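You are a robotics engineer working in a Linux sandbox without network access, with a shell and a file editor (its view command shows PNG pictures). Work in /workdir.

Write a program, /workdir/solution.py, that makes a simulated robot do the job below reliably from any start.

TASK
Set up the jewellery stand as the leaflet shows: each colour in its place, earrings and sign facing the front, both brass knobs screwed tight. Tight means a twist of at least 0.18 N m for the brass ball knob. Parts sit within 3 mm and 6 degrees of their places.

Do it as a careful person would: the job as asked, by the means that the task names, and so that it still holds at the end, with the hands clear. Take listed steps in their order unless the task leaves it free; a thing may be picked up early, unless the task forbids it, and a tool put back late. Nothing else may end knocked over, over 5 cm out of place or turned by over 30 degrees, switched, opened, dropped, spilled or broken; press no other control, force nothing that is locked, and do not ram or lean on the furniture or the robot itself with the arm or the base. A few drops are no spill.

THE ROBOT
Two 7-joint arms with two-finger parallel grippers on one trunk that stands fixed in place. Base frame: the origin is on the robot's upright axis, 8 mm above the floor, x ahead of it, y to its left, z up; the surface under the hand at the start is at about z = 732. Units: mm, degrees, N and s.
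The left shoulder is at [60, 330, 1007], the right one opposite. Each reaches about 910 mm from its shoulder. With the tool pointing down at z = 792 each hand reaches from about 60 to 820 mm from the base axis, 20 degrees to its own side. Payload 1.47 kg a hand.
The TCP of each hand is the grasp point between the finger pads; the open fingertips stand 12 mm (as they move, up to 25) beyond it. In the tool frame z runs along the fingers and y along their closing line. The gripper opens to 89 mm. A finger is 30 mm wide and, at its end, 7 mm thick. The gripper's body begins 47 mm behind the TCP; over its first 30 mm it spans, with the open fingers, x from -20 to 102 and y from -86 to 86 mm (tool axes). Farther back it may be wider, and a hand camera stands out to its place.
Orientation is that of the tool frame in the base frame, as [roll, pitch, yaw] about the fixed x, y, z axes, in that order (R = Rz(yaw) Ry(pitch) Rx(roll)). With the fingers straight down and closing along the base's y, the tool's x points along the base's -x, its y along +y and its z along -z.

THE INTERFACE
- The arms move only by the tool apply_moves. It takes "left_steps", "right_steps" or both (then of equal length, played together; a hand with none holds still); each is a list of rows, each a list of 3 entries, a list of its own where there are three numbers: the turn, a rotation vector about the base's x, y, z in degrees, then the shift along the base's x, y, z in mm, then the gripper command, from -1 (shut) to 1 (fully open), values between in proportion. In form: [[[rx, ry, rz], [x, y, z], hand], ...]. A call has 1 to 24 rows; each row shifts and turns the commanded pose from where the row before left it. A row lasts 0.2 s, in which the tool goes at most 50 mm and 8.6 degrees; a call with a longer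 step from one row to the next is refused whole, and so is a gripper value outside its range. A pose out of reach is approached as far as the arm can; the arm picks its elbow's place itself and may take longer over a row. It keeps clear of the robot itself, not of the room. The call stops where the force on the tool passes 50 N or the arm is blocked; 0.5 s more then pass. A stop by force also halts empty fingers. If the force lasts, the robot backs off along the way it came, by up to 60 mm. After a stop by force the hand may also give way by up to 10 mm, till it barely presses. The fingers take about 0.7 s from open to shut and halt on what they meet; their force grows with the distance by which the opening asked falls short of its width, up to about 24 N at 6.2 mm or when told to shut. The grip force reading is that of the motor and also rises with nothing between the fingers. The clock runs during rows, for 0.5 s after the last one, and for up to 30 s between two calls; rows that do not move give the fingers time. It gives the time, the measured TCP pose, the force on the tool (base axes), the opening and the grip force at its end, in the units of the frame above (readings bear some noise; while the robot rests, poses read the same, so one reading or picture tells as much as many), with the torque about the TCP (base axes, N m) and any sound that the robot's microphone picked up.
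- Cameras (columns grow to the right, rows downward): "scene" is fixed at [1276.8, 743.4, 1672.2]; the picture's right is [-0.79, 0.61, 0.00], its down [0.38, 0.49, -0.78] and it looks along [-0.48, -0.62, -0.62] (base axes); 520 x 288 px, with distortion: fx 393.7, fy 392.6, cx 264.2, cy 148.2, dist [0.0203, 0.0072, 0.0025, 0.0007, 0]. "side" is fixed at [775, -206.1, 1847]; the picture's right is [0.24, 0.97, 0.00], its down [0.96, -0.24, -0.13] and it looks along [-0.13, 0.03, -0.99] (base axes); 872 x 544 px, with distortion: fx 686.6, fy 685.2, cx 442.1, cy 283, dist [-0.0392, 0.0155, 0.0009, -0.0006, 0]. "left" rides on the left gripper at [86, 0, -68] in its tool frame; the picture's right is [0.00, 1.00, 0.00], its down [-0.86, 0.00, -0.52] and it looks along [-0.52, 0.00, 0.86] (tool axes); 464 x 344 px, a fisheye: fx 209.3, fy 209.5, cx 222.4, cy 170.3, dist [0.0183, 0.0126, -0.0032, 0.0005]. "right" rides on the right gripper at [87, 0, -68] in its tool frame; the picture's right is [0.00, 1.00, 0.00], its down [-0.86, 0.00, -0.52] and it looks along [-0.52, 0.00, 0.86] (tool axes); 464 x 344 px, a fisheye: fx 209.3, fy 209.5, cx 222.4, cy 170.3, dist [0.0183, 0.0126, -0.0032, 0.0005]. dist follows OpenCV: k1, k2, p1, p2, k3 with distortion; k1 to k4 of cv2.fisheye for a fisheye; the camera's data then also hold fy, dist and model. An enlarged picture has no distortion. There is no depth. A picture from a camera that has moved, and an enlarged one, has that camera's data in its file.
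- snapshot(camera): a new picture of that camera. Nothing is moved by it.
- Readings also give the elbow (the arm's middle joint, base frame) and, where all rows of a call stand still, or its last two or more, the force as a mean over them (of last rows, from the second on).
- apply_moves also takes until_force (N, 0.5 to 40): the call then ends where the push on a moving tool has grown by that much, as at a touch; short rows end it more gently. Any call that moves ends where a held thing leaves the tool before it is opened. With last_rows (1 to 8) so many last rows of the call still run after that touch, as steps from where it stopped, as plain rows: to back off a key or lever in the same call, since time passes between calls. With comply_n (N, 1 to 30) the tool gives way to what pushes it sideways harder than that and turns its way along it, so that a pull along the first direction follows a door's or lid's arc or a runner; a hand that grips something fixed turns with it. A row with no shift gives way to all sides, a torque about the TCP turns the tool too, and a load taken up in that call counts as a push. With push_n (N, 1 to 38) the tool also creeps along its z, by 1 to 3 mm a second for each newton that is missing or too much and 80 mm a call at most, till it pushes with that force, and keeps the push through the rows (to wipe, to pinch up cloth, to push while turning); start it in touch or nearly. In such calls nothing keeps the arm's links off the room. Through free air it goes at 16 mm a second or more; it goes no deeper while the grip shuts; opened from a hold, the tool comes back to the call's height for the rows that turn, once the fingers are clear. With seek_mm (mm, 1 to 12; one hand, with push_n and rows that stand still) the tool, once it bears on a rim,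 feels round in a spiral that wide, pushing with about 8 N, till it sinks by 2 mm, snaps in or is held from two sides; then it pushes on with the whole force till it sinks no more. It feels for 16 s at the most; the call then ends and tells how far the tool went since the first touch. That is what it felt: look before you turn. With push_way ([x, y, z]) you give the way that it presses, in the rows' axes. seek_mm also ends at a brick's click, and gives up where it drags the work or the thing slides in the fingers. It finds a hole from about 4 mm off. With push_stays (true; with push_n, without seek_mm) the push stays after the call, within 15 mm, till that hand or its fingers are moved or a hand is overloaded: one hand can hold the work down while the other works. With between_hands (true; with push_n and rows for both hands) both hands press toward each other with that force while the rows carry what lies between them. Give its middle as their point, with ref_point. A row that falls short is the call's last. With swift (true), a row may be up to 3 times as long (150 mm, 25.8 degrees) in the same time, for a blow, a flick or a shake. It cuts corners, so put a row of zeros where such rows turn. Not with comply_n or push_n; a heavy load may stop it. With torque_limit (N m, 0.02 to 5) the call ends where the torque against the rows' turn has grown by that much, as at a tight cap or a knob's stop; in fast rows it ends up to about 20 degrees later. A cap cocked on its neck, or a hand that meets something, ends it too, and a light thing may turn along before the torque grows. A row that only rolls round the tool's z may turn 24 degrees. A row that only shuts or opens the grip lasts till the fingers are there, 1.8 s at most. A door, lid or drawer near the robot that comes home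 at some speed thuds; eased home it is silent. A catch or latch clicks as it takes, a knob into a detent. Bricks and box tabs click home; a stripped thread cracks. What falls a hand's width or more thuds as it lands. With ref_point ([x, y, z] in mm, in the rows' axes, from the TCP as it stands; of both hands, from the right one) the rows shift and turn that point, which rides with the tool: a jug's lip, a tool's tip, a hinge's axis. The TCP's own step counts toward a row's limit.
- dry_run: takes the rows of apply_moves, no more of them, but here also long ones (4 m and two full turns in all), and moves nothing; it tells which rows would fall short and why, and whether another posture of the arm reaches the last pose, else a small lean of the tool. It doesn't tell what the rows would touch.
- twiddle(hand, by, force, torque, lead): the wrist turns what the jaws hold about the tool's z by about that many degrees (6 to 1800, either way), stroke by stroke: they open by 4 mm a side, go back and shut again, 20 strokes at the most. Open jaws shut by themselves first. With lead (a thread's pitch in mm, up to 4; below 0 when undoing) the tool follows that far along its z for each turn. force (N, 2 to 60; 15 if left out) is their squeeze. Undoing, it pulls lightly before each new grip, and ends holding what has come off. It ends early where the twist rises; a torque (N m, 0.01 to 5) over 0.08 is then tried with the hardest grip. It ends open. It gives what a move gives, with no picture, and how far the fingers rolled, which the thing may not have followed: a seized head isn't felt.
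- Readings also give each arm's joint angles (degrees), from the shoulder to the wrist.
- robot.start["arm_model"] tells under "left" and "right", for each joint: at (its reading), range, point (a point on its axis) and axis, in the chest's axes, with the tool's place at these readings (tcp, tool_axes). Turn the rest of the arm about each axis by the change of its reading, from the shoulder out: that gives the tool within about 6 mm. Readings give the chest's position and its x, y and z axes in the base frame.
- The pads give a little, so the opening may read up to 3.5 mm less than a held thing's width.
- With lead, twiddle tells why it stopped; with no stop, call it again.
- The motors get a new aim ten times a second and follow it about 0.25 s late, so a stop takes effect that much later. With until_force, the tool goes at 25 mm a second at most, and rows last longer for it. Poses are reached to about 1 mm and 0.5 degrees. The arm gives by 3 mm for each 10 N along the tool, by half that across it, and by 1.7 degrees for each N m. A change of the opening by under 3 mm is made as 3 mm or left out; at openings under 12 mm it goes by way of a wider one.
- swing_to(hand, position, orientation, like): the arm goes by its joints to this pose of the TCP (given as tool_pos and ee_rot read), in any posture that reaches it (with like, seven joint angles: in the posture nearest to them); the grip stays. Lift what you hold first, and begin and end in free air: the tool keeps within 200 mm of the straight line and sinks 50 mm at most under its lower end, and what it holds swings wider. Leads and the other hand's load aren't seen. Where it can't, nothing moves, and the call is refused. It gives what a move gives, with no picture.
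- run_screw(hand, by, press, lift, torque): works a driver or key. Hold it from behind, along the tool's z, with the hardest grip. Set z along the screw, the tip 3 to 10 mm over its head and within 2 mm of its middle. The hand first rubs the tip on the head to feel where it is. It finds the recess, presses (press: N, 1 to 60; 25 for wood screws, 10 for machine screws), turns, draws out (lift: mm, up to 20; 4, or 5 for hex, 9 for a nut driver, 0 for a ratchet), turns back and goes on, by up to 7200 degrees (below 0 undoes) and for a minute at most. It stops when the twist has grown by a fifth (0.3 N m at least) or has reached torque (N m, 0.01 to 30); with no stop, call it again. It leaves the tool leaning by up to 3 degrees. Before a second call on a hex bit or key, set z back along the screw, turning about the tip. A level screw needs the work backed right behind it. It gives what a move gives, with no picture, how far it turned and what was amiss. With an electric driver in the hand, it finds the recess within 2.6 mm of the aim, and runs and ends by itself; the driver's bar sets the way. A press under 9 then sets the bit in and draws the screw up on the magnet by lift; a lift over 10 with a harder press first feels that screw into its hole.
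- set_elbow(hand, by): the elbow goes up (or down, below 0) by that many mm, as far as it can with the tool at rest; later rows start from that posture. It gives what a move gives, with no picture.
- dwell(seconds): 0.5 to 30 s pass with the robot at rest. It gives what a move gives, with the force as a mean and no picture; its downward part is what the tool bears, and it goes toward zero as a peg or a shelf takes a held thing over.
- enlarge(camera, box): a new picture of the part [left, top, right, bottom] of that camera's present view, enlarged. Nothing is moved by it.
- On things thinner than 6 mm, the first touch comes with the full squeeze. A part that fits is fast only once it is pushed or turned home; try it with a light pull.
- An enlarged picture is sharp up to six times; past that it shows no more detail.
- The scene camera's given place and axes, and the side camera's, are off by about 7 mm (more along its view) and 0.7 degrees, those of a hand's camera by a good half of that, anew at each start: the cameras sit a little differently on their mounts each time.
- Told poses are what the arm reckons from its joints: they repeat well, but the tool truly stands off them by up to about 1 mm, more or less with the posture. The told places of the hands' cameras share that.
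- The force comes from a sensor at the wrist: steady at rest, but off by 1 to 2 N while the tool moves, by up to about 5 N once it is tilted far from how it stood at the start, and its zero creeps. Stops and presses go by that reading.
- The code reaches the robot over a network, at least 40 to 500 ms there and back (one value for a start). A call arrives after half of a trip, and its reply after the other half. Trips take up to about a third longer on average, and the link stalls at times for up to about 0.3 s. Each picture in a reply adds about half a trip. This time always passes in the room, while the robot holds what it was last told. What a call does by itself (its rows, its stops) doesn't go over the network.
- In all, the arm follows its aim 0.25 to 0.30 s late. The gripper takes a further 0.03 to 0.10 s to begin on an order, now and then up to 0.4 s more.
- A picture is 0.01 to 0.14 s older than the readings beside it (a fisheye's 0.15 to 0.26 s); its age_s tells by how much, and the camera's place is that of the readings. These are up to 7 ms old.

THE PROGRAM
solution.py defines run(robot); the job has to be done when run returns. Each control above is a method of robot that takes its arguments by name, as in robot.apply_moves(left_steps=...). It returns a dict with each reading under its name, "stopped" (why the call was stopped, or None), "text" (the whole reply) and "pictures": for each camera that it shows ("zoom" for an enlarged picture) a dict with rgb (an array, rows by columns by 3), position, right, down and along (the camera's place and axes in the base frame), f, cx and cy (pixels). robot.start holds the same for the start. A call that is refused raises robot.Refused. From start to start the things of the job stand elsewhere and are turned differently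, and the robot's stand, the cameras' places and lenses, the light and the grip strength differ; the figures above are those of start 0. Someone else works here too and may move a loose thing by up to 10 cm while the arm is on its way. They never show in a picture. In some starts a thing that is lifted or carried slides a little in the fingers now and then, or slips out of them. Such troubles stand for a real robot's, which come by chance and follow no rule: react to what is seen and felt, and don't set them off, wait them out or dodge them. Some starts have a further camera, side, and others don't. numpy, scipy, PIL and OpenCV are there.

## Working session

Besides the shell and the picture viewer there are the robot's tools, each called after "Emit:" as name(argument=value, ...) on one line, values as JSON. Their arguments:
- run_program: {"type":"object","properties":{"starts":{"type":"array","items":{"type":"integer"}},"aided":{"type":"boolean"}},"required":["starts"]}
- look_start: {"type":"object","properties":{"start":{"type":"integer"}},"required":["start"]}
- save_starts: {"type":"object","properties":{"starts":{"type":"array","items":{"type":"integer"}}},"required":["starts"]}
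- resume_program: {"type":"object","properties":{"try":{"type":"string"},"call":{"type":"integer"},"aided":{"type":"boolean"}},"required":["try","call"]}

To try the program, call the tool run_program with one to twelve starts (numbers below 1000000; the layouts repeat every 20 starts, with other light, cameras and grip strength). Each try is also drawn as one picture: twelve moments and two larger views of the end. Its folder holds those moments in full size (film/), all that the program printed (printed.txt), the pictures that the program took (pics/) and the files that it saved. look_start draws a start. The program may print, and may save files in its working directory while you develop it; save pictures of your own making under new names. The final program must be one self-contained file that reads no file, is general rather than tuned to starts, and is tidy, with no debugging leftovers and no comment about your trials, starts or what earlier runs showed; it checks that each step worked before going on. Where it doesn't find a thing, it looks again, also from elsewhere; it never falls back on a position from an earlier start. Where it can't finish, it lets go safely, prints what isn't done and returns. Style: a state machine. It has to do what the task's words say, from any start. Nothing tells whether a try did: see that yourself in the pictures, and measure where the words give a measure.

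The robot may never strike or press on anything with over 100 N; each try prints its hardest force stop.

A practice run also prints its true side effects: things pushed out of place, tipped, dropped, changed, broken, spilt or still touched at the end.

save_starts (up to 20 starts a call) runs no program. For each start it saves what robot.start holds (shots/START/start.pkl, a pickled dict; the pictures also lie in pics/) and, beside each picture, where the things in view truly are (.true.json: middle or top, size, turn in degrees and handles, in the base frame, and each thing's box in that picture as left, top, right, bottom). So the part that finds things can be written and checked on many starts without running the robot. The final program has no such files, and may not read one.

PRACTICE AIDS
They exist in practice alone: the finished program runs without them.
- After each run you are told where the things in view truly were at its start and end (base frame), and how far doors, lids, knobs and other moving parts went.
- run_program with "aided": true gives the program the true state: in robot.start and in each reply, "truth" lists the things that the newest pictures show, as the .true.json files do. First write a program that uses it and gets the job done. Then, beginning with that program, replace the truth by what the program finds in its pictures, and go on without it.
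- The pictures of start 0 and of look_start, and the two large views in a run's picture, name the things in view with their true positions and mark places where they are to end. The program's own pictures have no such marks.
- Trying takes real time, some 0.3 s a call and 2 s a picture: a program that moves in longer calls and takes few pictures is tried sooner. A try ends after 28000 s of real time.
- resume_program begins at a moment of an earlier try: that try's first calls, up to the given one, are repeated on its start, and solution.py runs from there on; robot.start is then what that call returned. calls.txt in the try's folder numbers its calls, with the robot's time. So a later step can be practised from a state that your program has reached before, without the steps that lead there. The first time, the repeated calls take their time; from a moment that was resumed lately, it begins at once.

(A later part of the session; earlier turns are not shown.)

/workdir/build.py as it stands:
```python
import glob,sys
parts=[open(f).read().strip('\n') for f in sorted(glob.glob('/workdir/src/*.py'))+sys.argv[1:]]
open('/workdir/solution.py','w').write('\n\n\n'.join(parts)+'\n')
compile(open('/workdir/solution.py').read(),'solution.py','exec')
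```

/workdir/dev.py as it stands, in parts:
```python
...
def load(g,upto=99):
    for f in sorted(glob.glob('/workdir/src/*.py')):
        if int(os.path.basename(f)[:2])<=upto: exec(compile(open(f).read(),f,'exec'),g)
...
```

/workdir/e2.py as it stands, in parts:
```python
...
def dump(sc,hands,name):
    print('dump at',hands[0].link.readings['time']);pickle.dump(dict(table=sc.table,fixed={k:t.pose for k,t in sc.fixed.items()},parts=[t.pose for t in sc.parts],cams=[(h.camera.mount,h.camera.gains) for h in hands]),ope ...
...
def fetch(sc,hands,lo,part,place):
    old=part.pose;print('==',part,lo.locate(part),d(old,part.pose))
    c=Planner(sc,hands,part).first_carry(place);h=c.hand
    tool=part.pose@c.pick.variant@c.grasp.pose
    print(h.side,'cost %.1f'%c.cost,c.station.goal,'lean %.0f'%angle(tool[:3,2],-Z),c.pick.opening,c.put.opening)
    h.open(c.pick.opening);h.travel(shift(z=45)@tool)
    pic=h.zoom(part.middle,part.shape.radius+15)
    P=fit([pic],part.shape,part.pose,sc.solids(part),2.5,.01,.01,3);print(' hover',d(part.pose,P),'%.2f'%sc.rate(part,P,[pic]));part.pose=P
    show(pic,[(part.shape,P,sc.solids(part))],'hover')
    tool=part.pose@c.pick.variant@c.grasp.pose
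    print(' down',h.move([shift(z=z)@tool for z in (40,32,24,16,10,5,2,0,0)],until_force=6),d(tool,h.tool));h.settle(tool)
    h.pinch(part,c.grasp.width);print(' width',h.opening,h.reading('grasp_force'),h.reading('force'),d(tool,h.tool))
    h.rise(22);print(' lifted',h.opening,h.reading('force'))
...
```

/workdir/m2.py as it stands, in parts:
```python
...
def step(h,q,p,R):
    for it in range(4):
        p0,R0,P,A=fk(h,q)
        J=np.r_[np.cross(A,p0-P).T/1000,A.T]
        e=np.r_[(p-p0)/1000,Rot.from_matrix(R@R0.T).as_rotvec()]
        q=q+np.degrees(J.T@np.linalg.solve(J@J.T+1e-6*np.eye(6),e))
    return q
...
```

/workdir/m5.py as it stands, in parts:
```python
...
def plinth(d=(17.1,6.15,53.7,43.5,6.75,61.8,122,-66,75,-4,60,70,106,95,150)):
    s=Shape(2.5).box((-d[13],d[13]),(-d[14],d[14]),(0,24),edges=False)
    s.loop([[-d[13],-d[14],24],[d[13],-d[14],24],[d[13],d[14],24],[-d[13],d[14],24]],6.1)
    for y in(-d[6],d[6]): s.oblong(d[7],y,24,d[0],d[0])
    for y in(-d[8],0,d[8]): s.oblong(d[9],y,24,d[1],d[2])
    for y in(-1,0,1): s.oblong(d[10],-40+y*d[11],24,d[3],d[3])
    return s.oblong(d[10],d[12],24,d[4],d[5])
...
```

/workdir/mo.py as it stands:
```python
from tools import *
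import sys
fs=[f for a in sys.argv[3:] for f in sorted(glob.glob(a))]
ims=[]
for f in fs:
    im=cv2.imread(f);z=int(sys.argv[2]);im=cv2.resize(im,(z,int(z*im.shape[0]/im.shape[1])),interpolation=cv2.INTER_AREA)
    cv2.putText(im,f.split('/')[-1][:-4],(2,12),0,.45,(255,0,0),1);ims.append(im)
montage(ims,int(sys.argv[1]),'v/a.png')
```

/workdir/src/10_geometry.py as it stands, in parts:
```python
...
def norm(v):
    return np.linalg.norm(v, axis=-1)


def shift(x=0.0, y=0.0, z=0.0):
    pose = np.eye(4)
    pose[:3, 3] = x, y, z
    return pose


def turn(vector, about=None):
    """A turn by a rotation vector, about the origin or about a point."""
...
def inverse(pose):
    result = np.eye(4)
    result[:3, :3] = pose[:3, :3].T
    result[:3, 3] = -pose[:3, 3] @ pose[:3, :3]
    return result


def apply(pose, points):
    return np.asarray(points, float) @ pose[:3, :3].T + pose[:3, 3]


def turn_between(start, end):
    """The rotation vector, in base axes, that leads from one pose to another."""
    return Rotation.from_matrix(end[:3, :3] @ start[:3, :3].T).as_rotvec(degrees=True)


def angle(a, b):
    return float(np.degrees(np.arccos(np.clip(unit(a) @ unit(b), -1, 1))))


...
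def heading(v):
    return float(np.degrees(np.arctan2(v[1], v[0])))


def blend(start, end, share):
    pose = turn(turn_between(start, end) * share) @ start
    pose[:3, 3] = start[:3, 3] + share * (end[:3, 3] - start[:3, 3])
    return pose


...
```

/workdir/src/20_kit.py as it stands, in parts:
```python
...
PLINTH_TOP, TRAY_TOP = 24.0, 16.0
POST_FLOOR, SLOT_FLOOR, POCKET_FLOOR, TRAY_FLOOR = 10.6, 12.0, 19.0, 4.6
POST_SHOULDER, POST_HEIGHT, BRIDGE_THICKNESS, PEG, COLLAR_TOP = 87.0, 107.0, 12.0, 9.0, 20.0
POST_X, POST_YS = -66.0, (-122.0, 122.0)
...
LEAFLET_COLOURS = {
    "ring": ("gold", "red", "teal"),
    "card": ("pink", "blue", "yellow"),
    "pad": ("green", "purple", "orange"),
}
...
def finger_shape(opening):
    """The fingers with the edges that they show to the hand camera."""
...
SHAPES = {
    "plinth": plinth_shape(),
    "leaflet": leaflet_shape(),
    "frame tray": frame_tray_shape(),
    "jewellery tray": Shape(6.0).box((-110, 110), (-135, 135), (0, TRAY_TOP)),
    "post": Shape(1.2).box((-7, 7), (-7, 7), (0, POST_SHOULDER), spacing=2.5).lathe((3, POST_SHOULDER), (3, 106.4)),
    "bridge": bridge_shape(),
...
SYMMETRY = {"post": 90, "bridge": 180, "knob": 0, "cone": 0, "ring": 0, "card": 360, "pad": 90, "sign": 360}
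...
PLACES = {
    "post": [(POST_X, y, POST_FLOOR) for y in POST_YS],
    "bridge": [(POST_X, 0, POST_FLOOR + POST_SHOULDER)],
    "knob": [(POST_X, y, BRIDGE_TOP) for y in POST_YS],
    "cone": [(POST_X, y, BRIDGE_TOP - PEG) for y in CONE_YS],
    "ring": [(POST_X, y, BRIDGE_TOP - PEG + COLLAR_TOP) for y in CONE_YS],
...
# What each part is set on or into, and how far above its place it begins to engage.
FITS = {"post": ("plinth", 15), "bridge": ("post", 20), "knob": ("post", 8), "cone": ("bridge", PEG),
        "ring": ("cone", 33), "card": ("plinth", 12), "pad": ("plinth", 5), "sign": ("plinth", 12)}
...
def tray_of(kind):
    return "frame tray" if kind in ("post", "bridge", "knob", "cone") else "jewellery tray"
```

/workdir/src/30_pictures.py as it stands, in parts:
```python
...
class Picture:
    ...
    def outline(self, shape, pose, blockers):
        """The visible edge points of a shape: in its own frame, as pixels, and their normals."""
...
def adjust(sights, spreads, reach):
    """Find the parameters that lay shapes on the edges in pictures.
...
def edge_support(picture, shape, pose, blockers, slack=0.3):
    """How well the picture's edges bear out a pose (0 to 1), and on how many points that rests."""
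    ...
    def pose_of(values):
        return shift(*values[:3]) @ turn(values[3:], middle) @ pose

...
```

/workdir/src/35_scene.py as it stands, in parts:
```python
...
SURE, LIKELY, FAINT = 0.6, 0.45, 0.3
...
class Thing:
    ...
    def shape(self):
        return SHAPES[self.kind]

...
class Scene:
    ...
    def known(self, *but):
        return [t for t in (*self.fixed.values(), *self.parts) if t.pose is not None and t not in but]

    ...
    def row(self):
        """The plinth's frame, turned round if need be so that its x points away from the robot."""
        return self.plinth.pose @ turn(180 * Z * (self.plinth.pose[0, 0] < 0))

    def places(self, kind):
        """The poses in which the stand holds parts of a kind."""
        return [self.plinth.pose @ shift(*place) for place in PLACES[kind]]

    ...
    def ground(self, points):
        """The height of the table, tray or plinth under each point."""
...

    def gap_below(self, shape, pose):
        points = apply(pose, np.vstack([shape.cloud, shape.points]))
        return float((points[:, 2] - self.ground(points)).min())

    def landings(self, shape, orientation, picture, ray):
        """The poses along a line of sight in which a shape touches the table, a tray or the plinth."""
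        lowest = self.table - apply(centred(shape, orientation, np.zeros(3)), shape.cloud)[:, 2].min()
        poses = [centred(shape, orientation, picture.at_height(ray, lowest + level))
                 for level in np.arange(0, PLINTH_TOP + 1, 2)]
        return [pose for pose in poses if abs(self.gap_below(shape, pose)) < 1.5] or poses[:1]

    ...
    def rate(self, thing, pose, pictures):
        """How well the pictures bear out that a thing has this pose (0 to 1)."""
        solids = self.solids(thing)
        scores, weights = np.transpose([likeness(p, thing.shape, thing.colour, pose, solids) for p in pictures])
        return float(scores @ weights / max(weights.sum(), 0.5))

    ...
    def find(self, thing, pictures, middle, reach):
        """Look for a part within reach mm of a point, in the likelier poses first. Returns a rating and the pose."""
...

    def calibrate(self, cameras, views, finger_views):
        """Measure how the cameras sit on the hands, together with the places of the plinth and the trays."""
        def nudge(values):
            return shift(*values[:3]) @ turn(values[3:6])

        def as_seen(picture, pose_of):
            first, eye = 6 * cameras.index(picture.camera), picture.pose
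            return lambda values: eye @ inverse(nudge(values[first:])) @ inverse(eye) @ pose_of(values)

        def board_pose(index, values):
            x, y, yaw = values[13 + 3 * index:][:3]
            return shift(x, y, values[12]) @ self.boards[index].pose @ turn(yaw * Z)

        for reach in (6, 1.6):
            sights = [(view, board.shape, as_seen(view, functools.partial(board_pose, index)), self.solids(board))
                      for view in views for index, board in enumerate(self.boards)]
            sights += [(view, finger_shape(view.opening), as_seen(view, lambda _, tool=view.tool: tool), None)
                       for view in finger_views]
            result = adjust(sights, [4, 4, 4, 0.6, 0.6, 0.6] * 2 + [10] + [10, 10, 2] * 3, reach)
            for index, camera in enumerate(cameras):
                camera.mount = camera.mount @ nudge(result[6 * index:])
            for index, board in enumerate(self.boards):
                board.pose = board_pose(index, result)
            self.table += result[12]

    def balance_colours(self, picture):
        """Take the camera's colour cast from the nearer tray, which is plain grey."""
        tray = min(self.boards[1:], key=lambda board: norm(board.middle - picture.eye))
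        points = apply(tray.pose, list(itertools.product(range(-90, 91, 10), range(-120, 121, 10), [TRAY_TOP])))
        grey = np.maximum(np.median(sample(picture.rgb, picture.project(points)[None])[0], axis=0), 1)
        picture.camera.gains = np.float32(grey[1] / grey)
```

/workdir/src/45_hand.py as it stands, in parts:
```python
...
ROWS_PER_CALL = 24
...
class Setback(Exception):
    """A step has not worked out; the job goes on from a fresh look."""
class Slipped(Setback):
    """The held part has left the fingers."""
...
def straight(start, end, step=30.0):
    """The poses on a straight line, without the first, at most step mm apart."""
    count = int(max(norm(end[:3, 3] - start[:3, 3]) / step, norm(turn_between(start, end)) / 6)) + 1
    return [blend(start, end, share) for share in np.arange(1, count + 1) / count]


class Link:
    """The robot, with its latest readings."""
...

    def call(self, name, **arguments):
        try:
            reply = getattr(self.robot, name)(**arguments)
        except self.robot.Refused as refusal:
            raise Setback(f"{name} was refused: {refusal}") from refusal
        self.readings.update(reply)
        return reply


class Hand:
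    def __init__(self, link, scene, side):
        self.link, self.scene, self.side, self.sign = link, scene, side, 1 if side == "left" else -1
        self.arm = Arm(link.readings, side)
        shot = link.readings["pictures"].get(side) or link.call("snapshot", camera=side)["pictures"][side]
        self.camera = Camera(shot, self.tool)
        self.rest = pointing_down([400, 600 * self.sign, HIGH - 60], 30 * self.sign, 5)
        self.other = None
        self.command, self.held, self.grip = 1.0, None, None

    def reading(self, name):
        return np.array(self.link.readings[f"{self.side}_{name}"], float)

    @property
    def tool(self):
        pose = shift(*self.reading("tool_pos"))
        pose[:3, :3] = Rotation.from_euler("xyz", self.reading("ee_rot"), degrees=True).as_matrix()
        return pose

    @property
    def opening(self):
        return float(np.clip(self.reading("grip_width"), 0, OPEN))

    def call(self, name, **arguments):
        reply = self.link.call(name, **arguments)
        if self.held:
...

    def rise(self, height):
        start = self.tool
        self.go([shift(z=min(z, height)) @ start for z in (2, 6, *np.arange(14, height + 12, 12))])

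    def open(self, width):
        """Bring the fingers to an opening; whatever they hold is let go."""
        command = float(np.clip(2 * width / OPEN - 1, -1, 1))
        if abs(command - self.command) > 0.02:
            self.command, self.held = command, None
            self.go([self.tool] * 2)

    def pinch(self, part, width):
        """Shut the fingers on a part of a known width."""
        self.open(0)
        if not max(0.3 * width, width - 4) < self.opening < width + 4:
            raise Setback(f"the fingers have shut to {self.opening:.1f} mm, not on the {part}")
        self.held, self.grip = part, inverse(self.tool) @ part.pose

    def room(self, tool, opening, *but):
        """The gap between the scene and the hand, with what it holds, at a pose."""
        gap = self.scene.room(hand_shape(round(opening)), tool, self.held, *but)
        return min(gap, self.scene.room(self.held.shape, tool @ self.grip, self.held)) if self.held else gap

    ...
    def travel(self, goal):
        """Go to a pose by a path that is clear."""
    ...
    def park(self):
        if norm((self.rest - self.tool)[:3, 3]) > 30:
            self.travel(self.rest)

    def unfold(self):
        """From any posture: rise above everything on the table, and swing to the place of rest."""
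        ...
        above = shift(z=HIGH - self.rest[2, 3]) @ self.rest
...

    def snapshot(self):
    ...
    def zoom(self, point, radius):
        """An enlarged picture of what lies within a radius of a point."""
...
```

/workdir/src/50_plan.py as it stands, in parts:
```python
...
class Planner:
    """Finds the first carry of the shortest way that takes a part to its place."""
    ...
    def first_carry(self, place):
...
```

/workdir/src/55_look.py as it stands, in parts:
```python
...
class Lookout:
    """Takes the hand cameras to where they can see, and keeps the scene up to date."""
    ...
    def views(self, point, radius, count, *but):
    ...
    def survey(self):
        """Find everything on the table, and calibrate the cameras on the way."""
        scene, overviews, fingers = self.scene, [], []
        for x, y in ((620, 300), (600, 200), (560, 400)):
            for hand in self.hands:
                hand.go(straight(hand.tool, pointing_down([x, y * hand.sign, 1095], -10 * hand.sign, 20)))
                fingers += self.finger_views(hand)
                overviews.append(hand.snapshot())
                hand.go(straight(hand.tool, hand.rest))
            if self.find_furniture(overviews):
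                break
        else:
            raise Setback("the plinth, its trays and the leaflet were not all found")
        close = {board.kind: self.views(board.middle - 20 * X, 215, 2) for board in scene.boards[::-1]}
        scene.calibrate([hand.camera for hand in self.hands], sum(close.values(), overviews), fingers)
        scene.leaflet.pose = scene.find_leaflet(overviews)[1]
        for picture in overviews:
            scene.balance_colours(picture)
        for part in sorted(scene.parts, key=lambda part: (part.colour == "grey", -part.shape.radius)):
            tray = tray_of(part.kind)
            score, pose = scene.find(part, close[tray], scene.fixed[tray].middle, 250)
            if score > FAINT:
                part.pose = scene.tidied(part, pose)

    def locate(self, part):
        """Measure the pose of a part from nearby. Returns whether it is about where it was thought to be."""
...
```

Emit:
resume_program(try="017_start0", call=126)

```text
start 0: the program ran to its end; ended at 339 s after 41 calls; force stops 0; side effects: none; picture: runs/018_start0/film.png
truly, at the start (base frame, mm): cream display plinth middle [666.0, -87.0, 744.0], turned 88.0 degrees; square brass post middle [579.0, -564.0, 790.0], turned 88.0 degrees; square brass post middle [581.0, -504.0, 790.0], turned 88.0 degrees; walnut bridge middle [711.0, -453.0, 762.0], turned 88.0 degrees; grey ring cone middle [517.0, -538.0, 758.0], turned -50.0 degrees; wide gold ring middle [648.0, 195.0, 752.0], turned 88.0 degrees; pink earring card middle [590.0, 333.0, 769.0], turned 88.0 degrees; green brooch pad middle [724.0, 241.0, 759.0], turned 88.0 degrees; grey ring cone middle [653.0, -263.0, 758.0], turned -92.0 degrees; wide red ring middle [650.0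, 247.0, 752.0], turned 88.0 degrees; blue earring card middle [584.0, 157.0, 769.0], turned 88.0 degrees; purple brooch pad middle [727.0, 326.0, 759.0], turned 88.0 degrees; grey ring cone middle [491.0, -395.0, 742.0], turned 37.0 degrees; wide teal ring middle [632.0, 96.0, 736.0], turned 16.0 degrees; yellow earring card middle [587.0, 245.0, 769.0], turned 88.0 degrees; orange brooch pad middle [721.0, 156.0, 759.0], turned 88.0 degrees
truly, at the end (base frame, mm): cream display plinth middle [667.0, -87.0, 744.0], turned 88.0 degrees; square brass post middle [596.0, -207.0, 796.0], turned 88.0 degrees; square brass post middle [605.0, 37.0, 796.0], turned 88.0 degrees; walnut bridge middle [602.0, -86.0, 834.0], turned -92.0 degrees; grey ring cone middle [517.0, -538.0, 758.0], turned -50.0 degrees; wide gold ring middle [648.0, 195.0, 752.0], turned 88.0 degrees; pink earring card middle [590.0, 333.0, 769.0], turned 88.0 degrees; green brooch pad middle [724.0, 241.0, 759.0], turned 88.0 degrees; grey ring cone middle [653.0, -263.0, 758.0], turned -92.0 degrees; wide red ring middle [650.0, 247.0, 752.0], turned 88.0 degrees; blue earring card middle [584.0, 157.0, 769.0], turned 88.0 degrees; purple brooch pad middle [727.0, 326.0, 759.0], turned 88.0 degrees; grey ring cone middle [491.0, -395.0, 742.0], turned 37.0 degrees; wide teal ring middle [632.0, 96.0, 736.0], turned 16.0 degrees; yellow earring card middle [587.0, 245.0, 769.0], turned 88.0 degrees; orange brooch pad middle [721.0, 156.0, 759.0], turned 88.0 degrees
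[  -1.48    0.57    0.38    0.65    0.2  -179.89] [-66.46   1.74  97.  ]
== gold knob True [ 0.25 -0.27  0.2  -1.54  0.58 -0.  ]
right cost 0.0 True lean 1 40 40
 hover [-0.38  0.17 -0.    0.   -0.    0.21] 0.73
 down None [-0.05 -0.21  0.35  0.07 -0.1   0.13]
 width 24.7 23.7 [ 0.3  0.  -0.1] [-0.25  0.29  0.25  0.37  0.23  0.13]
 lifted 24.7 [ 0.2 -0.1 -0.8]
 inhand [-0.51  0.12  0.    1.01  0.08  0.  ] 0.76 free [-0.11 -0.09 -0.17 -0.15 -0.07  0.  ] 0.77
 support [-3.83 -0.09  0.    0.    0.   -0.01] (0.7934428060096058, 33)
 inhand [ 0.56  0.49 -0.    0.37  0.23 -0.  ] 0.75 free [-0.16  0.04 -0.19  0.28 -0.02 -0.  ] 0.75
 support [-3.97 -0.19 -0.    0.    0.   -0.01] (0.7514718138326836, 25)
 seat None [0.14 0.01 8.16 0.22 0.02 0.28] [ 0.1 -0.4  4.6] [-0.02  0.    0.  ]
knob z [-69.83 121.8  117.75]
dump at 309.6
[ 1.3   0.2  -1.9  -0.39  1.33 39.89] the grip shut on nothing ['time: 330.4', 'fingers rolled: 140.0', 'strokes: 2', 'stopped: the grip shut on nothing'] dict_keys(['stopped', 'text', 'time', 'left_tool_pos', 'left_ee_rot', 'left_force', 'left_mean force', 'left_wrist_torque', 'left_grip_width', 'left_grasp_force', 'left_joint angles', 'left_elbow', 'right_tool_pos', 'right_ee_rot', 'right_force', 'right_mean force', 'right_wrist_torque', 'right_grip_width', 'right_grasp_force', 'right_joint angles', 'right_elbow', 'chest position', 'chest axes', 'fingers rolled', 'strokes', 'pictures'])
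knob z [-69.08 122.5  115.79]
[ 1.3   0.2  -2.   -0.39  1.33 39.89] the jaws are shut, and hold nothing ['time: 333.3', 'fingers rolled: 0.0', 'strokes: 0', 'stopped: the jaws are shut, and hold nothing'] 
knob z [-67.1  123.22 115.55]
[ 1.3   0.3  -2.   -0.39  1.33 39.89] the jaws are shut, and hold nothing ['time: 336.1', 'fingers rolled: 0.0', 'strokes: 0', 'stopped: the jaws are shut, and hold nothing'] 
knob z [-66.79 123.19 115.56]
[ 1.3   0.2  -2.   -0.39  1.33 39.89] the jaws are shut, and hold nothing ['time: 338.9', 'fingers rolled: 0.0', 'strokes: 0', 'stopped: the jaws are shut, and hold nothing'] 
knob z [-69.96 122.42 115.75]
```

```bash
cd /workdir && python3 mo.py 4 380 'runs/018_start0/o00[1245]*'; grep -n -v apply runs/018_start0/calls.txt | tail -16 | tr '\n' ' '
```

```text
133:133 261.8 s enlarge 135:135 265.7 s enlarge 137:137 269.7 s enlarge 139:139 275.1 s enlarge 142:142 282.6 s enlarge 150:150 298.4 s enlarge 154:154 302.7 s enlarge 159:159 309.9 s enlarge 160:160 330.4 s twiddle 161:161 330.7 s enlarge 162:162 333.3 s twiddle 163:163 333.6 s enlarge 164:164 336.1 s twiddle 165:165 336.4 s enlarge 166:166 338.9 s twiddle 167:167 339.2 s enlarge 
```

View /workdir/v/a.png

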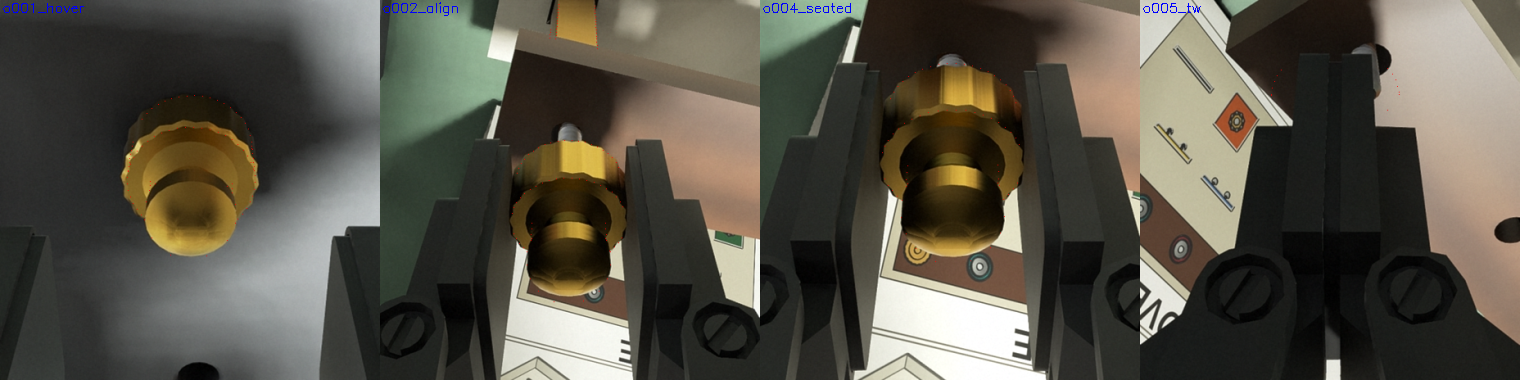

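```bash
cd /workdir && python3 - <<'E'
def sub(p,a,b,n=1):
    s=open(p).read();assert a in s,(p,a);open(p,'w').write(s.replace(a,b) if n==0 else s.replace(a,b,n))
def between(p,a,b,new):
    s=open(p).read();i=s.index(a);j=s.index(b,i) if b else len(s);open(p,'w').write(s[:i]+new+s[j:])
open('ed.py','w').write('''import glob
def path(p): return glob.glob(f'/workdir/src/{p}_*.py')[0] if isinstance(p,int) else p
def sub(p,a,b):
    p=path(p);s=open(p).read();assert a in s,(p,a);open(p,'w').write(s.replace(a,b))
def between(p,a,b,new):
    p=path(p);s=open(p).read();i=s.index(a);j=s.index(b,i+1) if b else len(s);open(p,'w').write(s[:i]+new+s[j:])
''')
from ed import *
sub(20,'= 10.6, 12.0, 19.0, 4.6','= 10.0, 12.0, 19.0, 4.0')
sub(20,'= 87.0, 107.0,','= 86.3, 108.0,')
sub(20,'(3, 106.4)','(3, POST_HEIGHT - 0.6)')
sub(20,'"bridge": ("post", 20), "knob": ("post", 8)','"bridge": ("plinth", 22), "knob": ("post", 10)')
sub(20,'"post": ("plinth", 15)','"post": ("plinth", 14)')
between(35,'    def calibrate','    def balance_colours','''    def anchor(self, board, pictures, *but):
        """Measure a board afresh and shift what lies on it along. Returns that shift, or None if the board is gone."""
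        solids = self.solids(board)
        pose = fit(pictures, board.shape, board.pose, solids, 6, 3 if board is self.plinth else 0.01, spin=2)
        if max(edge_support(picture, board.shape, pose, solids)[0] for picture in pictures) < LIKELY:
            return None
        change = pose @ inverse(board.pose)
        for thing in [board] + [part for part in self.known(*self.fixed.values(), *but) if self.board_under(part.pose) is board]:
            thing.pose = change @ thing.pose
        return change

    def true_place(self, kind, place, pictures):
        """A place on the stand, corrected for the play of the part that bears it."""
        bearer = FITS[kind][0]
        if bearer == "plinth":
            return place
        drawn = min(self.places(bearer), key=lambda pose: norm((pose - place)[:3, 3]))
        solids = self.solids(*(part for part in self.parts if part.kind == bearer))
        return fit(pictures, SHAPES[bearer], drawn, solids, 1.6, 0.01, spin=0.5) @ inverse(drawn) @ place

    def calibrate(self, cameras, views, finger_views):
        """Measure how the cameras sit on the hands, together with the place of the plinth."""
        def nudge(values):
            return shift(*values[:3]) @ turn(values[3:6])

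        def as_seen(picture, pose_of):
            first, eye = 6 * cameras.index(picture.camera), picture.pose
            return lambda values: eye @ inverse(nudge(values[first:])) @ inverse(eye) @ pose_of(values)

        def plinth_pose(values):
            return shift(*values[12:15]) @ self.plinth.pose @ turn(values[15] * Z)

        for reach in (6, 1.6):
            sights = [(view, self.plinth.shape, as_seen(view, plinth_pose), self.solids(self.plinth)) for view in views]
            sights += [(view, finger_shape(view.opening), as_seen(view, lambda _, tool=view.tool: tool), None)
                       for view in finger_views]
            result = adjust(sights, [4, 4, 4, 0.6, 0.6, 0.6] * 2 + [10, 10, 10, 2], reach)
            for index, camera in enumerate(cameras):
                camera.mount = camera.mount @ nudge(result[6 * index:])
            self.plinth.pose = plinth_pose(result)
        self.table = self.plinth.pose[2, 3]
        for tray in self.boards[1:]:
            tray.pose[2, 3] = self.table
            tray.pose = fit(views, tray.shape, tray.pose, self.solids(tray), 10, 0.01)

''')
between(35,'    def gap_below','    def gap_below' and '    def landings','''    def board_under(self, pose):
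        return next((board for board in self.boards
                     if (np.abs(apply(inverse(board.pose), pose[:3, 3])) < board.shape.half_size)[:2].all()), None)

    def gap_below(self, shape, pose):
        points = apply(pose, np.vstack([shape.cloud, shape.points]))
        return float((points[:, 2] - self.ground(points)).min())

''')
between(45,'    def call(self, name, **arguments):\n        reply = self.link','    def rise','''    def call(self, name, **arguments):
        reply = self.link.call(name, **arguments)
        if self.held:
            self.held.pose = self.tool @ self.grip
        if name not in ("snapshot", "enlarge"):
            self.aim = self.tool
        return reply

    def move(self, path, **options):
        """Go through a list of poses, one in each row. Returns why the robot stopped short, or None."""
        width, poses = self.opening, [self.aim, *path]
        rows = [[turn_between(a, b).tolist(), (b - a)[:3, 3].tolist(), self.command] for a, b in zip(poses, path)]
        for first in range(0, len(rows), ROWS_PER_CALL):
            steps = {f"{self.side}_steps": rows[first:first + ROWS_PER_CALL]}
            stopped = self.call("apply_moves", **steps, **options)["stopped"]
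            if self.held and self.opening < 0.4 * width:
                raise Slipped(f"the {self.held} has slipped out of the fingers")
            if stopped:
                return stopped
        if "push_n" not in options and norm((path[-1] - self.tool)[:3, 3]) < 2:
            self.aim = blend(path[-1], self.tool, 0.5)  # The joints stick a little, so a reading is only half believed.
        return None

    def go(self, path):
        """Move through free air."""
        stopped = self.move(path)
        if stopped:
            raise Setback(f"the {self.side} arm was stopped: {stopped}")

    def press(self, depth, force):
        """Sink by about a depth until the tool bears down with a force, giving way to the sides."""
        self.move([self.aim] * min(ROWS_PER_CALL, int(8 + depth / 2.5)), push_n=force, push_way=[0, 0, -1], comply_n=1)

''')
sub(45,'        start = self.tool\n        self.go([shift(z=min','        start = self.aim\n        self.go([shift(z=min')
sub(45,'self.go([self.tool] * 2)','self.go([self.aim] * 2)')
sub(45,'self.command, self.held, self.grip = 1.0, None, None','self.aim, self.command, self.held, self.grip = self.tool, 1.0, None, None')
sub(55,'''                overviews.append(hand.snapshot())
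''','''                overviews.append(hand.snapshot())
                hand.go(straight(hand.tool, hand.tool @ turn(-90 * hand.sign * Z)))
                overviews.append(hand.snapshot())
''')
E
cat > src/60_job.py <<'E'
# ---------------------------------------------------------------------------
# The job, as a state machine
# ---------------------------------------------------------------------------

HOVER, SIGHTING = 45.0, 25.0
MOST_SETBACKS = 10

State = enum.Enum("State", "SURVEY CHOOSE LOCATE PLAN APPROACH GRASP CARRY ALIGN SEAT SCREW RELEASE VERIFY "
                           "INSPECT RECOVER FINISH")


@dataclass(eq=False)
class Step:
    """One place on the stand, with the part that has been chosen for it."""

    kind: str
    index: int
    part: Thing = None
    done: bool = False
    setbacks: int = 0

    def takes(self, part):
        return part.kind == self.kind and (self.kind not in LEAFLET_COLOURS
                                           or part.colour == LEAFLET_COLOURS[self.kind][self.index])

    def __str__(self):
        return f"{self.kind} {self.index + 1}"


def sits_at(part, place):
    """Whether a part is well within the tolerance of a place."""
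    off = inverse(place) @ part.pose
    period = SYMMETRY[part.kind]
    twist = abs((heading(off[:3, 0]) + period / 2) % period - period / 2) if period else 0
    return norm(apply(off, part.shape.middle) - part.shape.middle) < 2.6 and max(angle(off[:3, 2], Z), twist) < 5


class Job:
    """Each state is a method that returns the next state, or raises a Setback."""

    def __init__(self, robot):
        link, self.scene = Link(robot), Scene()
        self.hands = left, right = [Hand(link, self.scene, side) for side in ("left", "right")]
        left.other, right.other = right, left
        self.lookout = Lookout(self.scene, self.hands)
        self.steps = [Step(kind, index) for kind, places in PLACES.items() for index in range(len(places))]
        self.step, self.plan, self.target, self.misses = self.steps[0], None, None, 0

    def run(self, state=State.SURVEY):
        while state:
            try:
                state = getattr(self, "on_" + state.name.lower())()
            except Setback as setback:
                print(f"{self.step}: {setback}")
                self.step.setbacks += 1
                state = State.RECOVER if self.step.setbacks <= MOST_SETBACKS else State.FINISH

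    @property
    def part(self):
        return self.step.part

    @property
    def hand(self):
        return self.plan.hand

    def place(self, step):
        return self.scene.places(step.kind)[step.index]

    @property
    def entry(self):
        return FITS[self.part.kind][1] if self.plan.station.seat else 0

    def tool_for_pick(self):
        return self.part.pose @ self.plan.pick.variant @ self.plan.grasp.pose

    def tool_over(self, pose, height):
        return shift(z=height) @ pose @ self.plan.put.variant @ inverse(self.hand.grip)

    def on_survey(self):
        for hand in self.hands:
            hand.unfold()
        self.lookout.survey()
        kinds, fixed = list(PLACES), self.scene.fixed
        self.steps.sort(key=lambda s: (kinds.index(s.kind), -norm(self.place(s)[:3, 3] - fixed[tray_of(s.kind)].middle)))
        return State.CHOOSE

    def on_choose(self):
        waiting = [step for step in self.steps if not step.done]
        if not waiting:
            return State.INSPECT
        self.step = step = waiting[0]
        if not step.part:
            spare = [part for part in self.scene.parts if step.takes(part) and all(s.part is not part for s in self.steps)]
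            step.part = min(spare, key=lambda part: 999 if part.pose is None else angle(part.pose[:3, 2], Z))
        return State.LOCATE

    def on_locate(self):
        if self.part.pose is None or not self.lookout.locate(self.part):
            self.lookout.search(self.part)
        self.step.done = self.part.kind != "knob" and sits_at(self.part, self.place(self.step))
        return State.CHOOSE if self.step.done else State.PLAN

    def on_plan(self):
        self.plan = Planner(self.scene, self.hands, self.part).first_carry(self.place(self.step))
        if not self.plan:
            raise Setback(f"no grip takes the {self.part} to its place")
        return State.APPROACH

    def on_approach(self):
        scene, hand, part = self.scene, self.hand, self.part
        hand.open(self.plan.pick.opening)
        hand.travel(shift(z=HOVER) @ self.tool_for_pick())
        pictures = [hand.zoom(part.middle, part.shape.radius + 15)]
        pose = fit(pictures, part.shape, part.pose, scene.solids(part), 2.5, 0.01, spin=3)
        if scene.rate(part, pose, pictures) < FAINT:
            raise Setback(f"the {part} is no longer where it was")
        part.pose = pose
        return State.GRASP

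    def on_grasp(self):
        hand, tool = self.hand, self.tool_for_pick()
        if hand.move([shift(z=z) @ tool for z in (38, 30, 22, 14, 8, 4, 1.5, 0, 0)], until_force=6):
            raise Setback(f"the fingers have met something on their way to the {self.part}")
        hand.pinch(self.part, self.plan.grasp.width)
        hand.rise(22)
        self.misses = 0
        return State.CARRY

    def on_carry(self):
        self.hand.travel(self.tool_over(self.plan.station.pose, self.entry + SIGHTING))
        return State.ALIGN

    def on_align(self):
        scene, hand, part, station = self.scene, self.hand, self.part, self.plan.station
        mouth = apply(station.pose, self.entry * Z)
        pictures = [hand.zoom((part.middle + mouth) / 2, part.shape.radius + SIGHTING), hand.snapshot()]
        pose = fit(pictures[:1], part.shape, part.pose, scene.solids(part), 2.5, 0.01, 0.1 if part.kind == "bridge" else 3, 3)
        part.pose, hand.grip = pose, inverse(hand.tool) @ pose
        board = scene.board_under(station.pose)
        if board:
            change = scene.anchor(board, pictures, part)
            if change is None:
                raise Setback(f"the {board.kind} is no longer where it was")
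            station.pose = change @ station.pose
        on_stand = station.seat and board is scene.plinth
        self.target = scene.true_place(part.kind, station.pose, pictures) if on_stand else station.pose
        return State.SEAT

    def on_seat(self):
        hand = self.hand
        above = self.tool_over(self.target, self.entry + 2.5)
        hand.go(straight(hand.aim, above, 7) + [above])
        hand.press(self.entry + 2.5, 6)
        if (hand.tool - self.tool_over(self.target, 0))[2, 3] > 2 + 6 * (self.part.kind == "knob"):
            self.misses += 1
            if self.misses > 3:
                raise Setback(f"the {self.part} does not go into its place")
            hand.rise(self.entry + 5)
            return State.CARRY
        return State.SCREW if self.plan.station.goal and self.part.kind == "knob" else State.RELEASE

    def on_screw(self):
        return State.RELEASE

    def on_release(self):
        self.hand.open(self.plan.put.opening)
        self.hand.rise(HOVER)
        return State.VERIFY

    def on_verify(self):
        scene, part = self.scene, self.part
        part.pose = self.target @ self.plan.put.variant
        if not self.plan.station.goal:
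            return State.LOCATE
        pictures = [self.hand.zoom(part.middle, part.shape.radius + 15)]
        part.pose = fit(pictures, part.shape, part.pose, scene.solids(part), 2.5, 3, 3, 3)
        self.step.done = scene.rate(part, part.pose, pictures) > LIKELY and sits_at(part, self.place(self.step))
        return State.CHOOSE

    def on_inspect(self):
        return State.FINISH

    def on_recover(self):
        for hand in self.hands:
            if hand.held and hand.opening > 1:
                return State.FINISH
            hand.held = None
            if hand.room(hand.tool, hand.opening) < 10:
                hand.rise(HOVER)
        return State.CHOOSE

    def on_finish(self):
        for hand in self.hands:
            hand.park()
        waiting = [str(step) for step in self.steps if not step.done]
        print("Not done: " + ", ".join(waiting) if waiting else "The stand is set up.")


def run(robot):
    Job(robot).run()
E
cat >> src/55_look.py <<'E'

    def search(self, part):
        """Look for a part round where it was last seen, and then all over the table."""
        scene = self.scene
        last = scene.fixed[tray_of(part.kind)].middle if part.pose is None else part.middle
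        last[2] = scene.table + TRAY_TOP
        patches = apply(scene.row, list(itertools.product((-70, 130), range(-480, 481, 240), [TRAY_TOP])))
        for middle in [last, *sorted(patches, key=lambda patch: norm(patch - last))]:
            part.pose = None
            score, part.pose = scene.find(part, self.views(middle, 170, 2), middle, 150)
            if score > FAINT and self.locate(part):
                return
        part.pose = None
        raise Setback(f"the {part} is nowhere to be seen")
E
cat > dbg.py <<'E'
import pickle,time,os,sys
np.set_printoptions(precision=1,suppress=True,linewidth=200)
LOG=open('log.txt','w');CALLS=[0];PICS=[]
def log(*a): print(*a,file=LOG,flush=True)
def d(a,b): return np.r_[(b-a)[:3,3],turn_between(a,b)]
_call=Link.call
def call(self,name,**k):
    CALLS[0]+=1;r=_call(self,name,**k)
    snd=[l for l in r['text'].split('\n') if l.lower().startswith(('sound','heard','micro'))]
    if r.get('stopped') or snd: log('   call',CALLS[0],name,r.get('stopped'),snd)
    return r
Link.call=call
def keep(f):
    def g(self,*a):
        p=f(self,*a);p.n=CALLS[0];p.side=self.side;PICS.append(p);return p
    return g
Hand.zoom=keep(Hand.zoom);Hand.snapshot=keep(Hand.snapshot)
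_fit=fit
def fit(pictures,shape,pose,blockers,*a,**k):
    r=_fit(pictures,shape,pose,blockers,*a,**k);who=sys._getframe(1).f_code.co_name
    if who.startswith('on_') or who in('anchor','true_place','regrip'):
        nm=[n for n,s in SHAPES.items() if s is shape][0];m=shift(*shape.middle)
        fr=_fit(pictures,shape,r,blockers,1.6,5,3,3)
        log('   fit',who,nm,d(pose@m,r@m),'sup',np.array([100*edge_support(p,shape,r,blockers)[0] for p in pictures]).round(),'free',d(r@m,fr@m))
    return r
def save(job,state):
    sc=job.scene;pics=[]
    for p in PICS:
        im=np.ascontiguousarray(p.shot['rgb'][:,:,::-1])
        for t in sc.known():
            _,px,_=p.outline(t.shape,t.pose,sc.solids(t))
            for u,v in np.round(px).astype(int): im[v,u]=(0,0,255) if t.colour not in('red','pink') else (255,255,0)
        cv2.imwrite('o%04d_%s.png'%(p.n,job.last),im)
        pics.append((p.n,p.side,p.opening,p.shot))
    PICS.clear();link=job.hands[0].link;keepers=link.robot,link.readings;link.robot=link.readings=None
    if job.plan: job.plan.station.reaches,job.plan.station.found={},{}
    with open('j%04d.pkl'%CALLS[0],'wb') as f: Pk(f).dump((job,state.name if state else None,pics))
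    link.robot,link.readings=keepers
class Pk(pickle.Pickler):
    def persistent_id(self,o): return o.__name__ if isinstance(o,type) and globals().get(o.__name__) is o else None
class Un(pickle.Unpickler):
    def persistent_load(self,n): return globals()[n]
class Stop(Exception): pass
def traced(name):
    f=getattr(Job,name)
    def g(self):
        self.last=name[3:]+'_'+self.step.kind+str(self.step.index);t0=time.process_time();old=self.part.pose if self.part else None
        if STOP(self,name[3:]): raise Stop()
        try: r=f(self)
        except Setback as e: log(CALLS[0],self.last,'SETBACK',e);save(self,State.RECOVER);raise
        x='';h=self.plan and self.hand;p=self.part
        if name=='on_survey': x=[self.scene.table,self.scene.plinth.middle]+[d(h.camera.told,h.camera.mount) for h in self.hands]+[str(p) for p in self.scene.parts if p.pose is None]
        if name=='on_locate': x=str(p),p.middle,'tilt %.0f'%angle(p.pose[:3,2],Z),'' if old is None else d(old,p.pose)[:3]
        if name=='on_plan' and h: x=h.side,'cost %.1f'%self.plan.cost,'goal' if self.plan.station.goal else self.plan.station.pose[:3,3],'lean %.0f'%angle(self.tool_for_pick()[:3,2],-Z),self.plan.pick.opening,self.plan.put.opening
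        if name in('on_grasp','on_carry'): x=h.opening,h.reading('force')
        if name=='on_seat': x=r.name,d(self.tool_over(self.target,0),h.tool),h.reading('force')
        if name=='on_verify' and self.plan.station.goal: x=self.step.done,apply(inverse(self.place(self.step)),p.middle)-p.shape.middle
        if name not in('on_choose','on_release'): log(CALLS[0],self.last,*x,'%.0fs'%(time.process_time()-t0))
        save(self,r);return r
    setattr(Job,name,g)
STOP=lambda job,name:False
RESUME=None
def AFTER(job): pass
def run(robot):
    for n in dir(Job):
        if n.startswith('on_'): traced(n)
    t0=time.time()
    if RESUME:
        job,state,_=Un(open('/workdir/runs/%s/j%04d.pkl'%RESUME,'rb')).load();state=State[state];CALLS[0]=RESUME[1]
        link=job.hands[0].link;link.robot,link.readings=robot,dict(robot.start)
    else: job,state=Job(robot),State.SURVEY
    try: job.run(state)
    except Stop: AFTER(job)
    print('real %.0f s, cpu %.0f s'%(time.time()-t0,time.process_time()))
E
cat > x.py <<'E'
STOP=lambda job,name:name=='seat' and job.step.kind=='knob'
def AFTER(job):
    h=job.hand;part=job.part;sc=job.scene;link=h.link
    above = job.tool_over(job.target, job.entry + 2.5)
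    h.go(straight(h.aim, above, 7) + [above]);h.press(4,6);T=job.tool_over(job.target,0)
    print('seat',CALLS,d(T,h.tool),h.reading('force'))
    for i in range(4):
        r=link.call('twiddle',hand=h.side,by=720,force=20,torque=.25,lead=1.5);h.held=None
        print(d(T,h.tool),[l for l in r['text'].split('\n') if not l.startswith(('left','right','chest'))],h.opening)
        pic=h.zoom(part.middle,30);part.pose=_fit([pic],part.shape,part.pose,[],4,3,1,1);print('knob',apply(inverse(job.target),part.pose[:3,3]))
        save(job,None)
E
python3 build.py dbg.py x.py
```

```text
(no output)
```

Emit:
run_program(starts=[0])

```text
start 0: the program ran to its end; ended at 294 s after 120 calls; force stops 0; side effects: jw post0 is still touched; picture: runs/019_start0/film.png
truly, at the start (base frame, mm): cream display plinth middle [666.0, -87.0, 744.0], turned 88.0 degrees; square brass post middle [579.0, -564.0, 790.0], turned 88.0 degrees; square brass post middle [581.0, -504.0, 790.0], turned 88.0 degrees; walnut bridge middle [711.0, -453.0, 762.0], turned 88.0 degrees; grey ring cone middle [517.0, -538.0, 758.0], turned -50.0 degrees; wide gold ring middle [648.0, 195.0, 752.0], turned 88.0 degrees; pink earring card middle [590.0, 333.0, 769.0], turned 88.0 degrees; green brooch pad middle [724.0, 241.0, 759.0], turned 88.0 degrees; grey ring cone middle [653.0, -263.0, 758.0], turned -92.0 degrees; wide red ring middle [650.0, 247.0, 752.0], turned 88.0 degrees; blue earring card middle [584.0, 157.0, 769.0], turned 88.0 degrees; purple brooch pad middle [727.0, 326.0, 759.0], turned 88.0 degrees; grey ring cone middle [491.0, -395.0, 742.0], turned 37.0 degrees; wide teal ring middle [632.0, 96.0, 736.0], turned 16.0 degrees; yellow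 earring card middle [587.0, 245.0, 769.0], turned 88.0 degrees; orange brooch pad middle [721.0, 156.0, 759.0], turned 88.0 degrees
truly, at the end (base frame, mm): cream display plinth middle [666.0, -87.0, 744.0], turned 88.0 degrees; square brass post middle [605.0, 37.0, 796.0], turned 88.0 degrees; square brass post middle [596.0, -207.0, 796.0], turned 88.0 degrees; walnut bridge middle [601.0, -85.0, 833.0], turned -92.0 degrees; grey ring cone middle [517.0, -538.0, 758.0], turned -50.0 degrees; wide gold ring middle [648.0, 195.0, 752.0], turned 88.0 degrees; pink earring card middle [590.0, 333.0, 769.0], turned 88.0 degrees; green brooch pad middle [724.0, 241.0, 759.0], turned 88.0 degrees; grey ring cone middle [653.0, -263.0, 758.0], turned -92.0 degrees; wide red ring middle [650.0, 247.0, 752.0], turned 88.0 degrees; blue earring card middle [584.0, 157.0, 769.0], turned 88.0 degrees; purple brooch pad middle [727.0, 326.0, 759.0], turned 88.0 degrees; grey ring cone middle [491.0, -395.0, 742.0], turned 37.0 degrees; wide teal ring middle [632.0, 96.0, 736.0], turned 16.0 degrees; yellow earring card middle [587.0, 245.0, 769.0], turned 88.0 degrees; orange brooch pad middle [721.0, 156.0, 759.0], turned 88.0 degrees
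seat [112] [ 0.9  0.3  7.6  0.2 -0.4  0. ] [-0.2  0.   5.1]
[ 1.5 -0.3  6.1  0.4  0.9 29.9] ['time: 284.9', 'fingers rolled: 150.0', 'strokes: 2', 'stopped: the grip shut on nothing'] 0.0
knob [1.1 0.4 7.6]
[ 1.5 -0.3  6.1  0.4  0.9 29.9] ['time: 287.7', 'fingers rolled: 0.0', 'strokes: 0', 'stopped: the jaws are shut, and hold nothing'] 0.0
knob [0.7 0.6 7.6]
[ 1.5 -0.3  6.1  0.4  0.9 29.9] ['time: 290.7', 'fingers rolled: 0.0', 'strokes: 0', 'stopped: the jaws are shut, and hold nothing'] 0.0
knob [0.7 0.6 7.6]
[ 1.5 -0.3  6.1  0.4  0.9 29.9] ['time: 293.5', 'fingers rolled: 0.0', 'strokes: 0', 'stopped: the jaws are shut, and hold nothing'] 0.0
knob [0.7 0.6 7.6]
real 349 s, cpu 50 s
```

```bash
cd /workdir && cut -c1-190 runs/019_start0/log.txt; python3 mo.py 4 380 'runs/019_start0/o01[01]*align*' 'runs/019_start0/o0114*'
```

```text
39 survey_post0 731.9882036779832 [667.5 -87.5 744. ] [-0.6  0.   5.5 -0.3  0.5 -0.2] [-1.7  1.6 -7.1  0.2  0.4  0. ] 42s
43 locate_post1 gold post [ 580.2 -564.4  790.2] tilt 0 [ 0.2 -0.1  0.3] 0s
43 plan_post1 right cost 0.1 goal lean 0 30 30 0s
   fit on_approach post [-0.5  0.3 -0.  -0.   0.   0.9] sup [79.] free [-1.  -0.  -0.8 -0.1  0.7  0.8]
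46 approach_post1 0s
49 grasp_post1 14.0 [ 0.  -0.2 -0.8] 0s
50 carry_post1 14.0 [ 0.1 -0.1 -0.6] 0s
   fit on_align post [ 0.1  0.1 -0.   0.4  0.5 -0.2] sup [83.] free [-0.7  0.  -0.9 -0.  -0.3  0.2]
   fit anchor plinth [-0.2  0.9  1.2  0.   0.   0. ] sup [79. 95.] free [-0.  -0.  -0.1  0.1  0.1 -0. ]
52 align_post1 0s
54 seat_post1 RELEASE [ 0.1  0.4 -0.9 -0.2  0.4 -0. ] [-2.2 -1.2  6.8] 0s
   fit on_verify post [-0.6 -0.7 -1.9 -0.1  0.1  0.3] sup [82.] free [-0.   0.  -0.2 -0.  -0.1  0. ]
57 verify_post1 True [-0.5 -0.8 -1.9] 0s
62 locate_post0 gold post [ 581.3 -504.4  790.2] tilt 1 [-1.2 -0.2  0.5] 1s
62 plan_post0 right cost 0.0 goal lean 1 30 30 0s
   fit on_approach post [ 0.2  0.3 -0.  -0.   0.   0.1] sup [84.] free [-0.6  0.  -0.7 -0.   0.2  0.2]
65 approach_post0 0s
68 grasp_post0 14.0 [ 0.   0.  -0.8] 0s
69 carry_post0 14.0 [-0.1  0.  -0.7] 0s
   fit on_align post [ 0.2  0.1 -0.   0.1  0.3  0.2] sup [77.] free [-0.9  0.1 -1.1  0.  -0.4 -0.3]
   fit anchor plinth [ 0.3 -0.5 -0.5 -0.  -0.  -0.1] sup [78. 95.] free [ 0.  -0.  -0.  -0.2 -0.1  0. ]
71 align_post0 0s
73 seat_post0 RELEASE [-0.3  0.2 -0.6 -0.1  0.4 -0.5] [0.1 0.  5. ] 0s
   fit on_verify post [-1.4 -0.2 -2.1 -0.3 -0.5  0.8] sup [77.] free [-0.1 -0.  -0.3 -0.  -0.2  0.1]
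76 verify_post0 True [-1.4 -0.2 -2.1] 0s
81 locate_bridge0 walnut bridge [ 712.3 -452.7  763.5] tilt 0 [0.  0.7 1. ] 1s
81 plan_bridge0 right cost 0.6 goal lean 0 58 58 0s
   fit on_approach bridge [ 0.2 -0.1 -0.  -0.   0.   0. ] sup [88.] free [-0.   0.2 -0.4  0.1  0.1 -0. ]
84 approach_bridge0 0s
87 grasp_bridge0 42.1 [-0.1  0.  -1.1] 0s
89 carry_bridge0 42.1 [ 0.1  0.1 -1.1] 0s
   fit on_align bridge [ 0.3 -0.2 -0.  -0.1 -0.   0.1] sup [69.] free [ 0.  -0.2 -0.2 -0.4 -1.5  0. ]
   fit anchor plinth [-0.2  0.1  1.  -0.  -0.   0.1] sup [98. 90.] free [ 0.1 -0.  -0.3 -0.1 -0.2 -0. ]
91 align_bridge0 0s
93 seat_bridge0 RELEASE [ 0.8  0.4 -0.8 -0.2 -0.3 -0. ] [ 0.  -0.4  4. ] 0s
   fit on_verify bridge [ 1.1 -0.3 -1.  -0.2 -0.1 -0. ] sup [85.] free [-0. -0. -0. -0.  0.  0.]
96 verify_bridge0 True [ 1.1 -0.3 -1. ] 0s
101 locate_knob1 gold knob [ 643.  -536.   762.5] tilt 1 [-0.1  0.1 -0. ] 2s
101 plan_knob1 right cost 0.0 goal lean 1 40 40 0s
   fit on_approach knob [ 0.4  0.4  0.   0.  -0.  -0.2] sup [52.] free [ 1.4 -0.5  2.9  0.7  2.6 -0. ]
104 approach_knob1 0s
107 grasp_knob1 24.7 [ 0.   0.  -0.8] 0s
108 carry_knob1 24.7 [ 0.2 -0.2 -0.7] 0s
   fit on_align knob [-1.4 -0.3  0.   0.9 -0.7  0. ] sup [71.] free [ 0.3  0.1  0.5 -0.1  0.2  0. ]
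   fit anchor plinth [-0.   0.4 -0.6 -0.  -0.  -0. ] sup [65. 95.] free [ 0.  -0.  -0.1 -0.  -0.1  0. ]
   fit true_place post [ 0.6 -0.1 -0.   0.   0.   0.1] sup [69. 47.] free [-1.7 -0.4  0.2 -0.5  2.1 -1. ]
110 align_knob1 0s
   call 113 twiddle the grip shut on nothing []
   call 115 twiddle the jaws are shut, and hold nothing []
   call 117 twiddle the jaws are shut, and hold nothing []
   call 119 twiddle the jaws are shut, and hold nothing []
```

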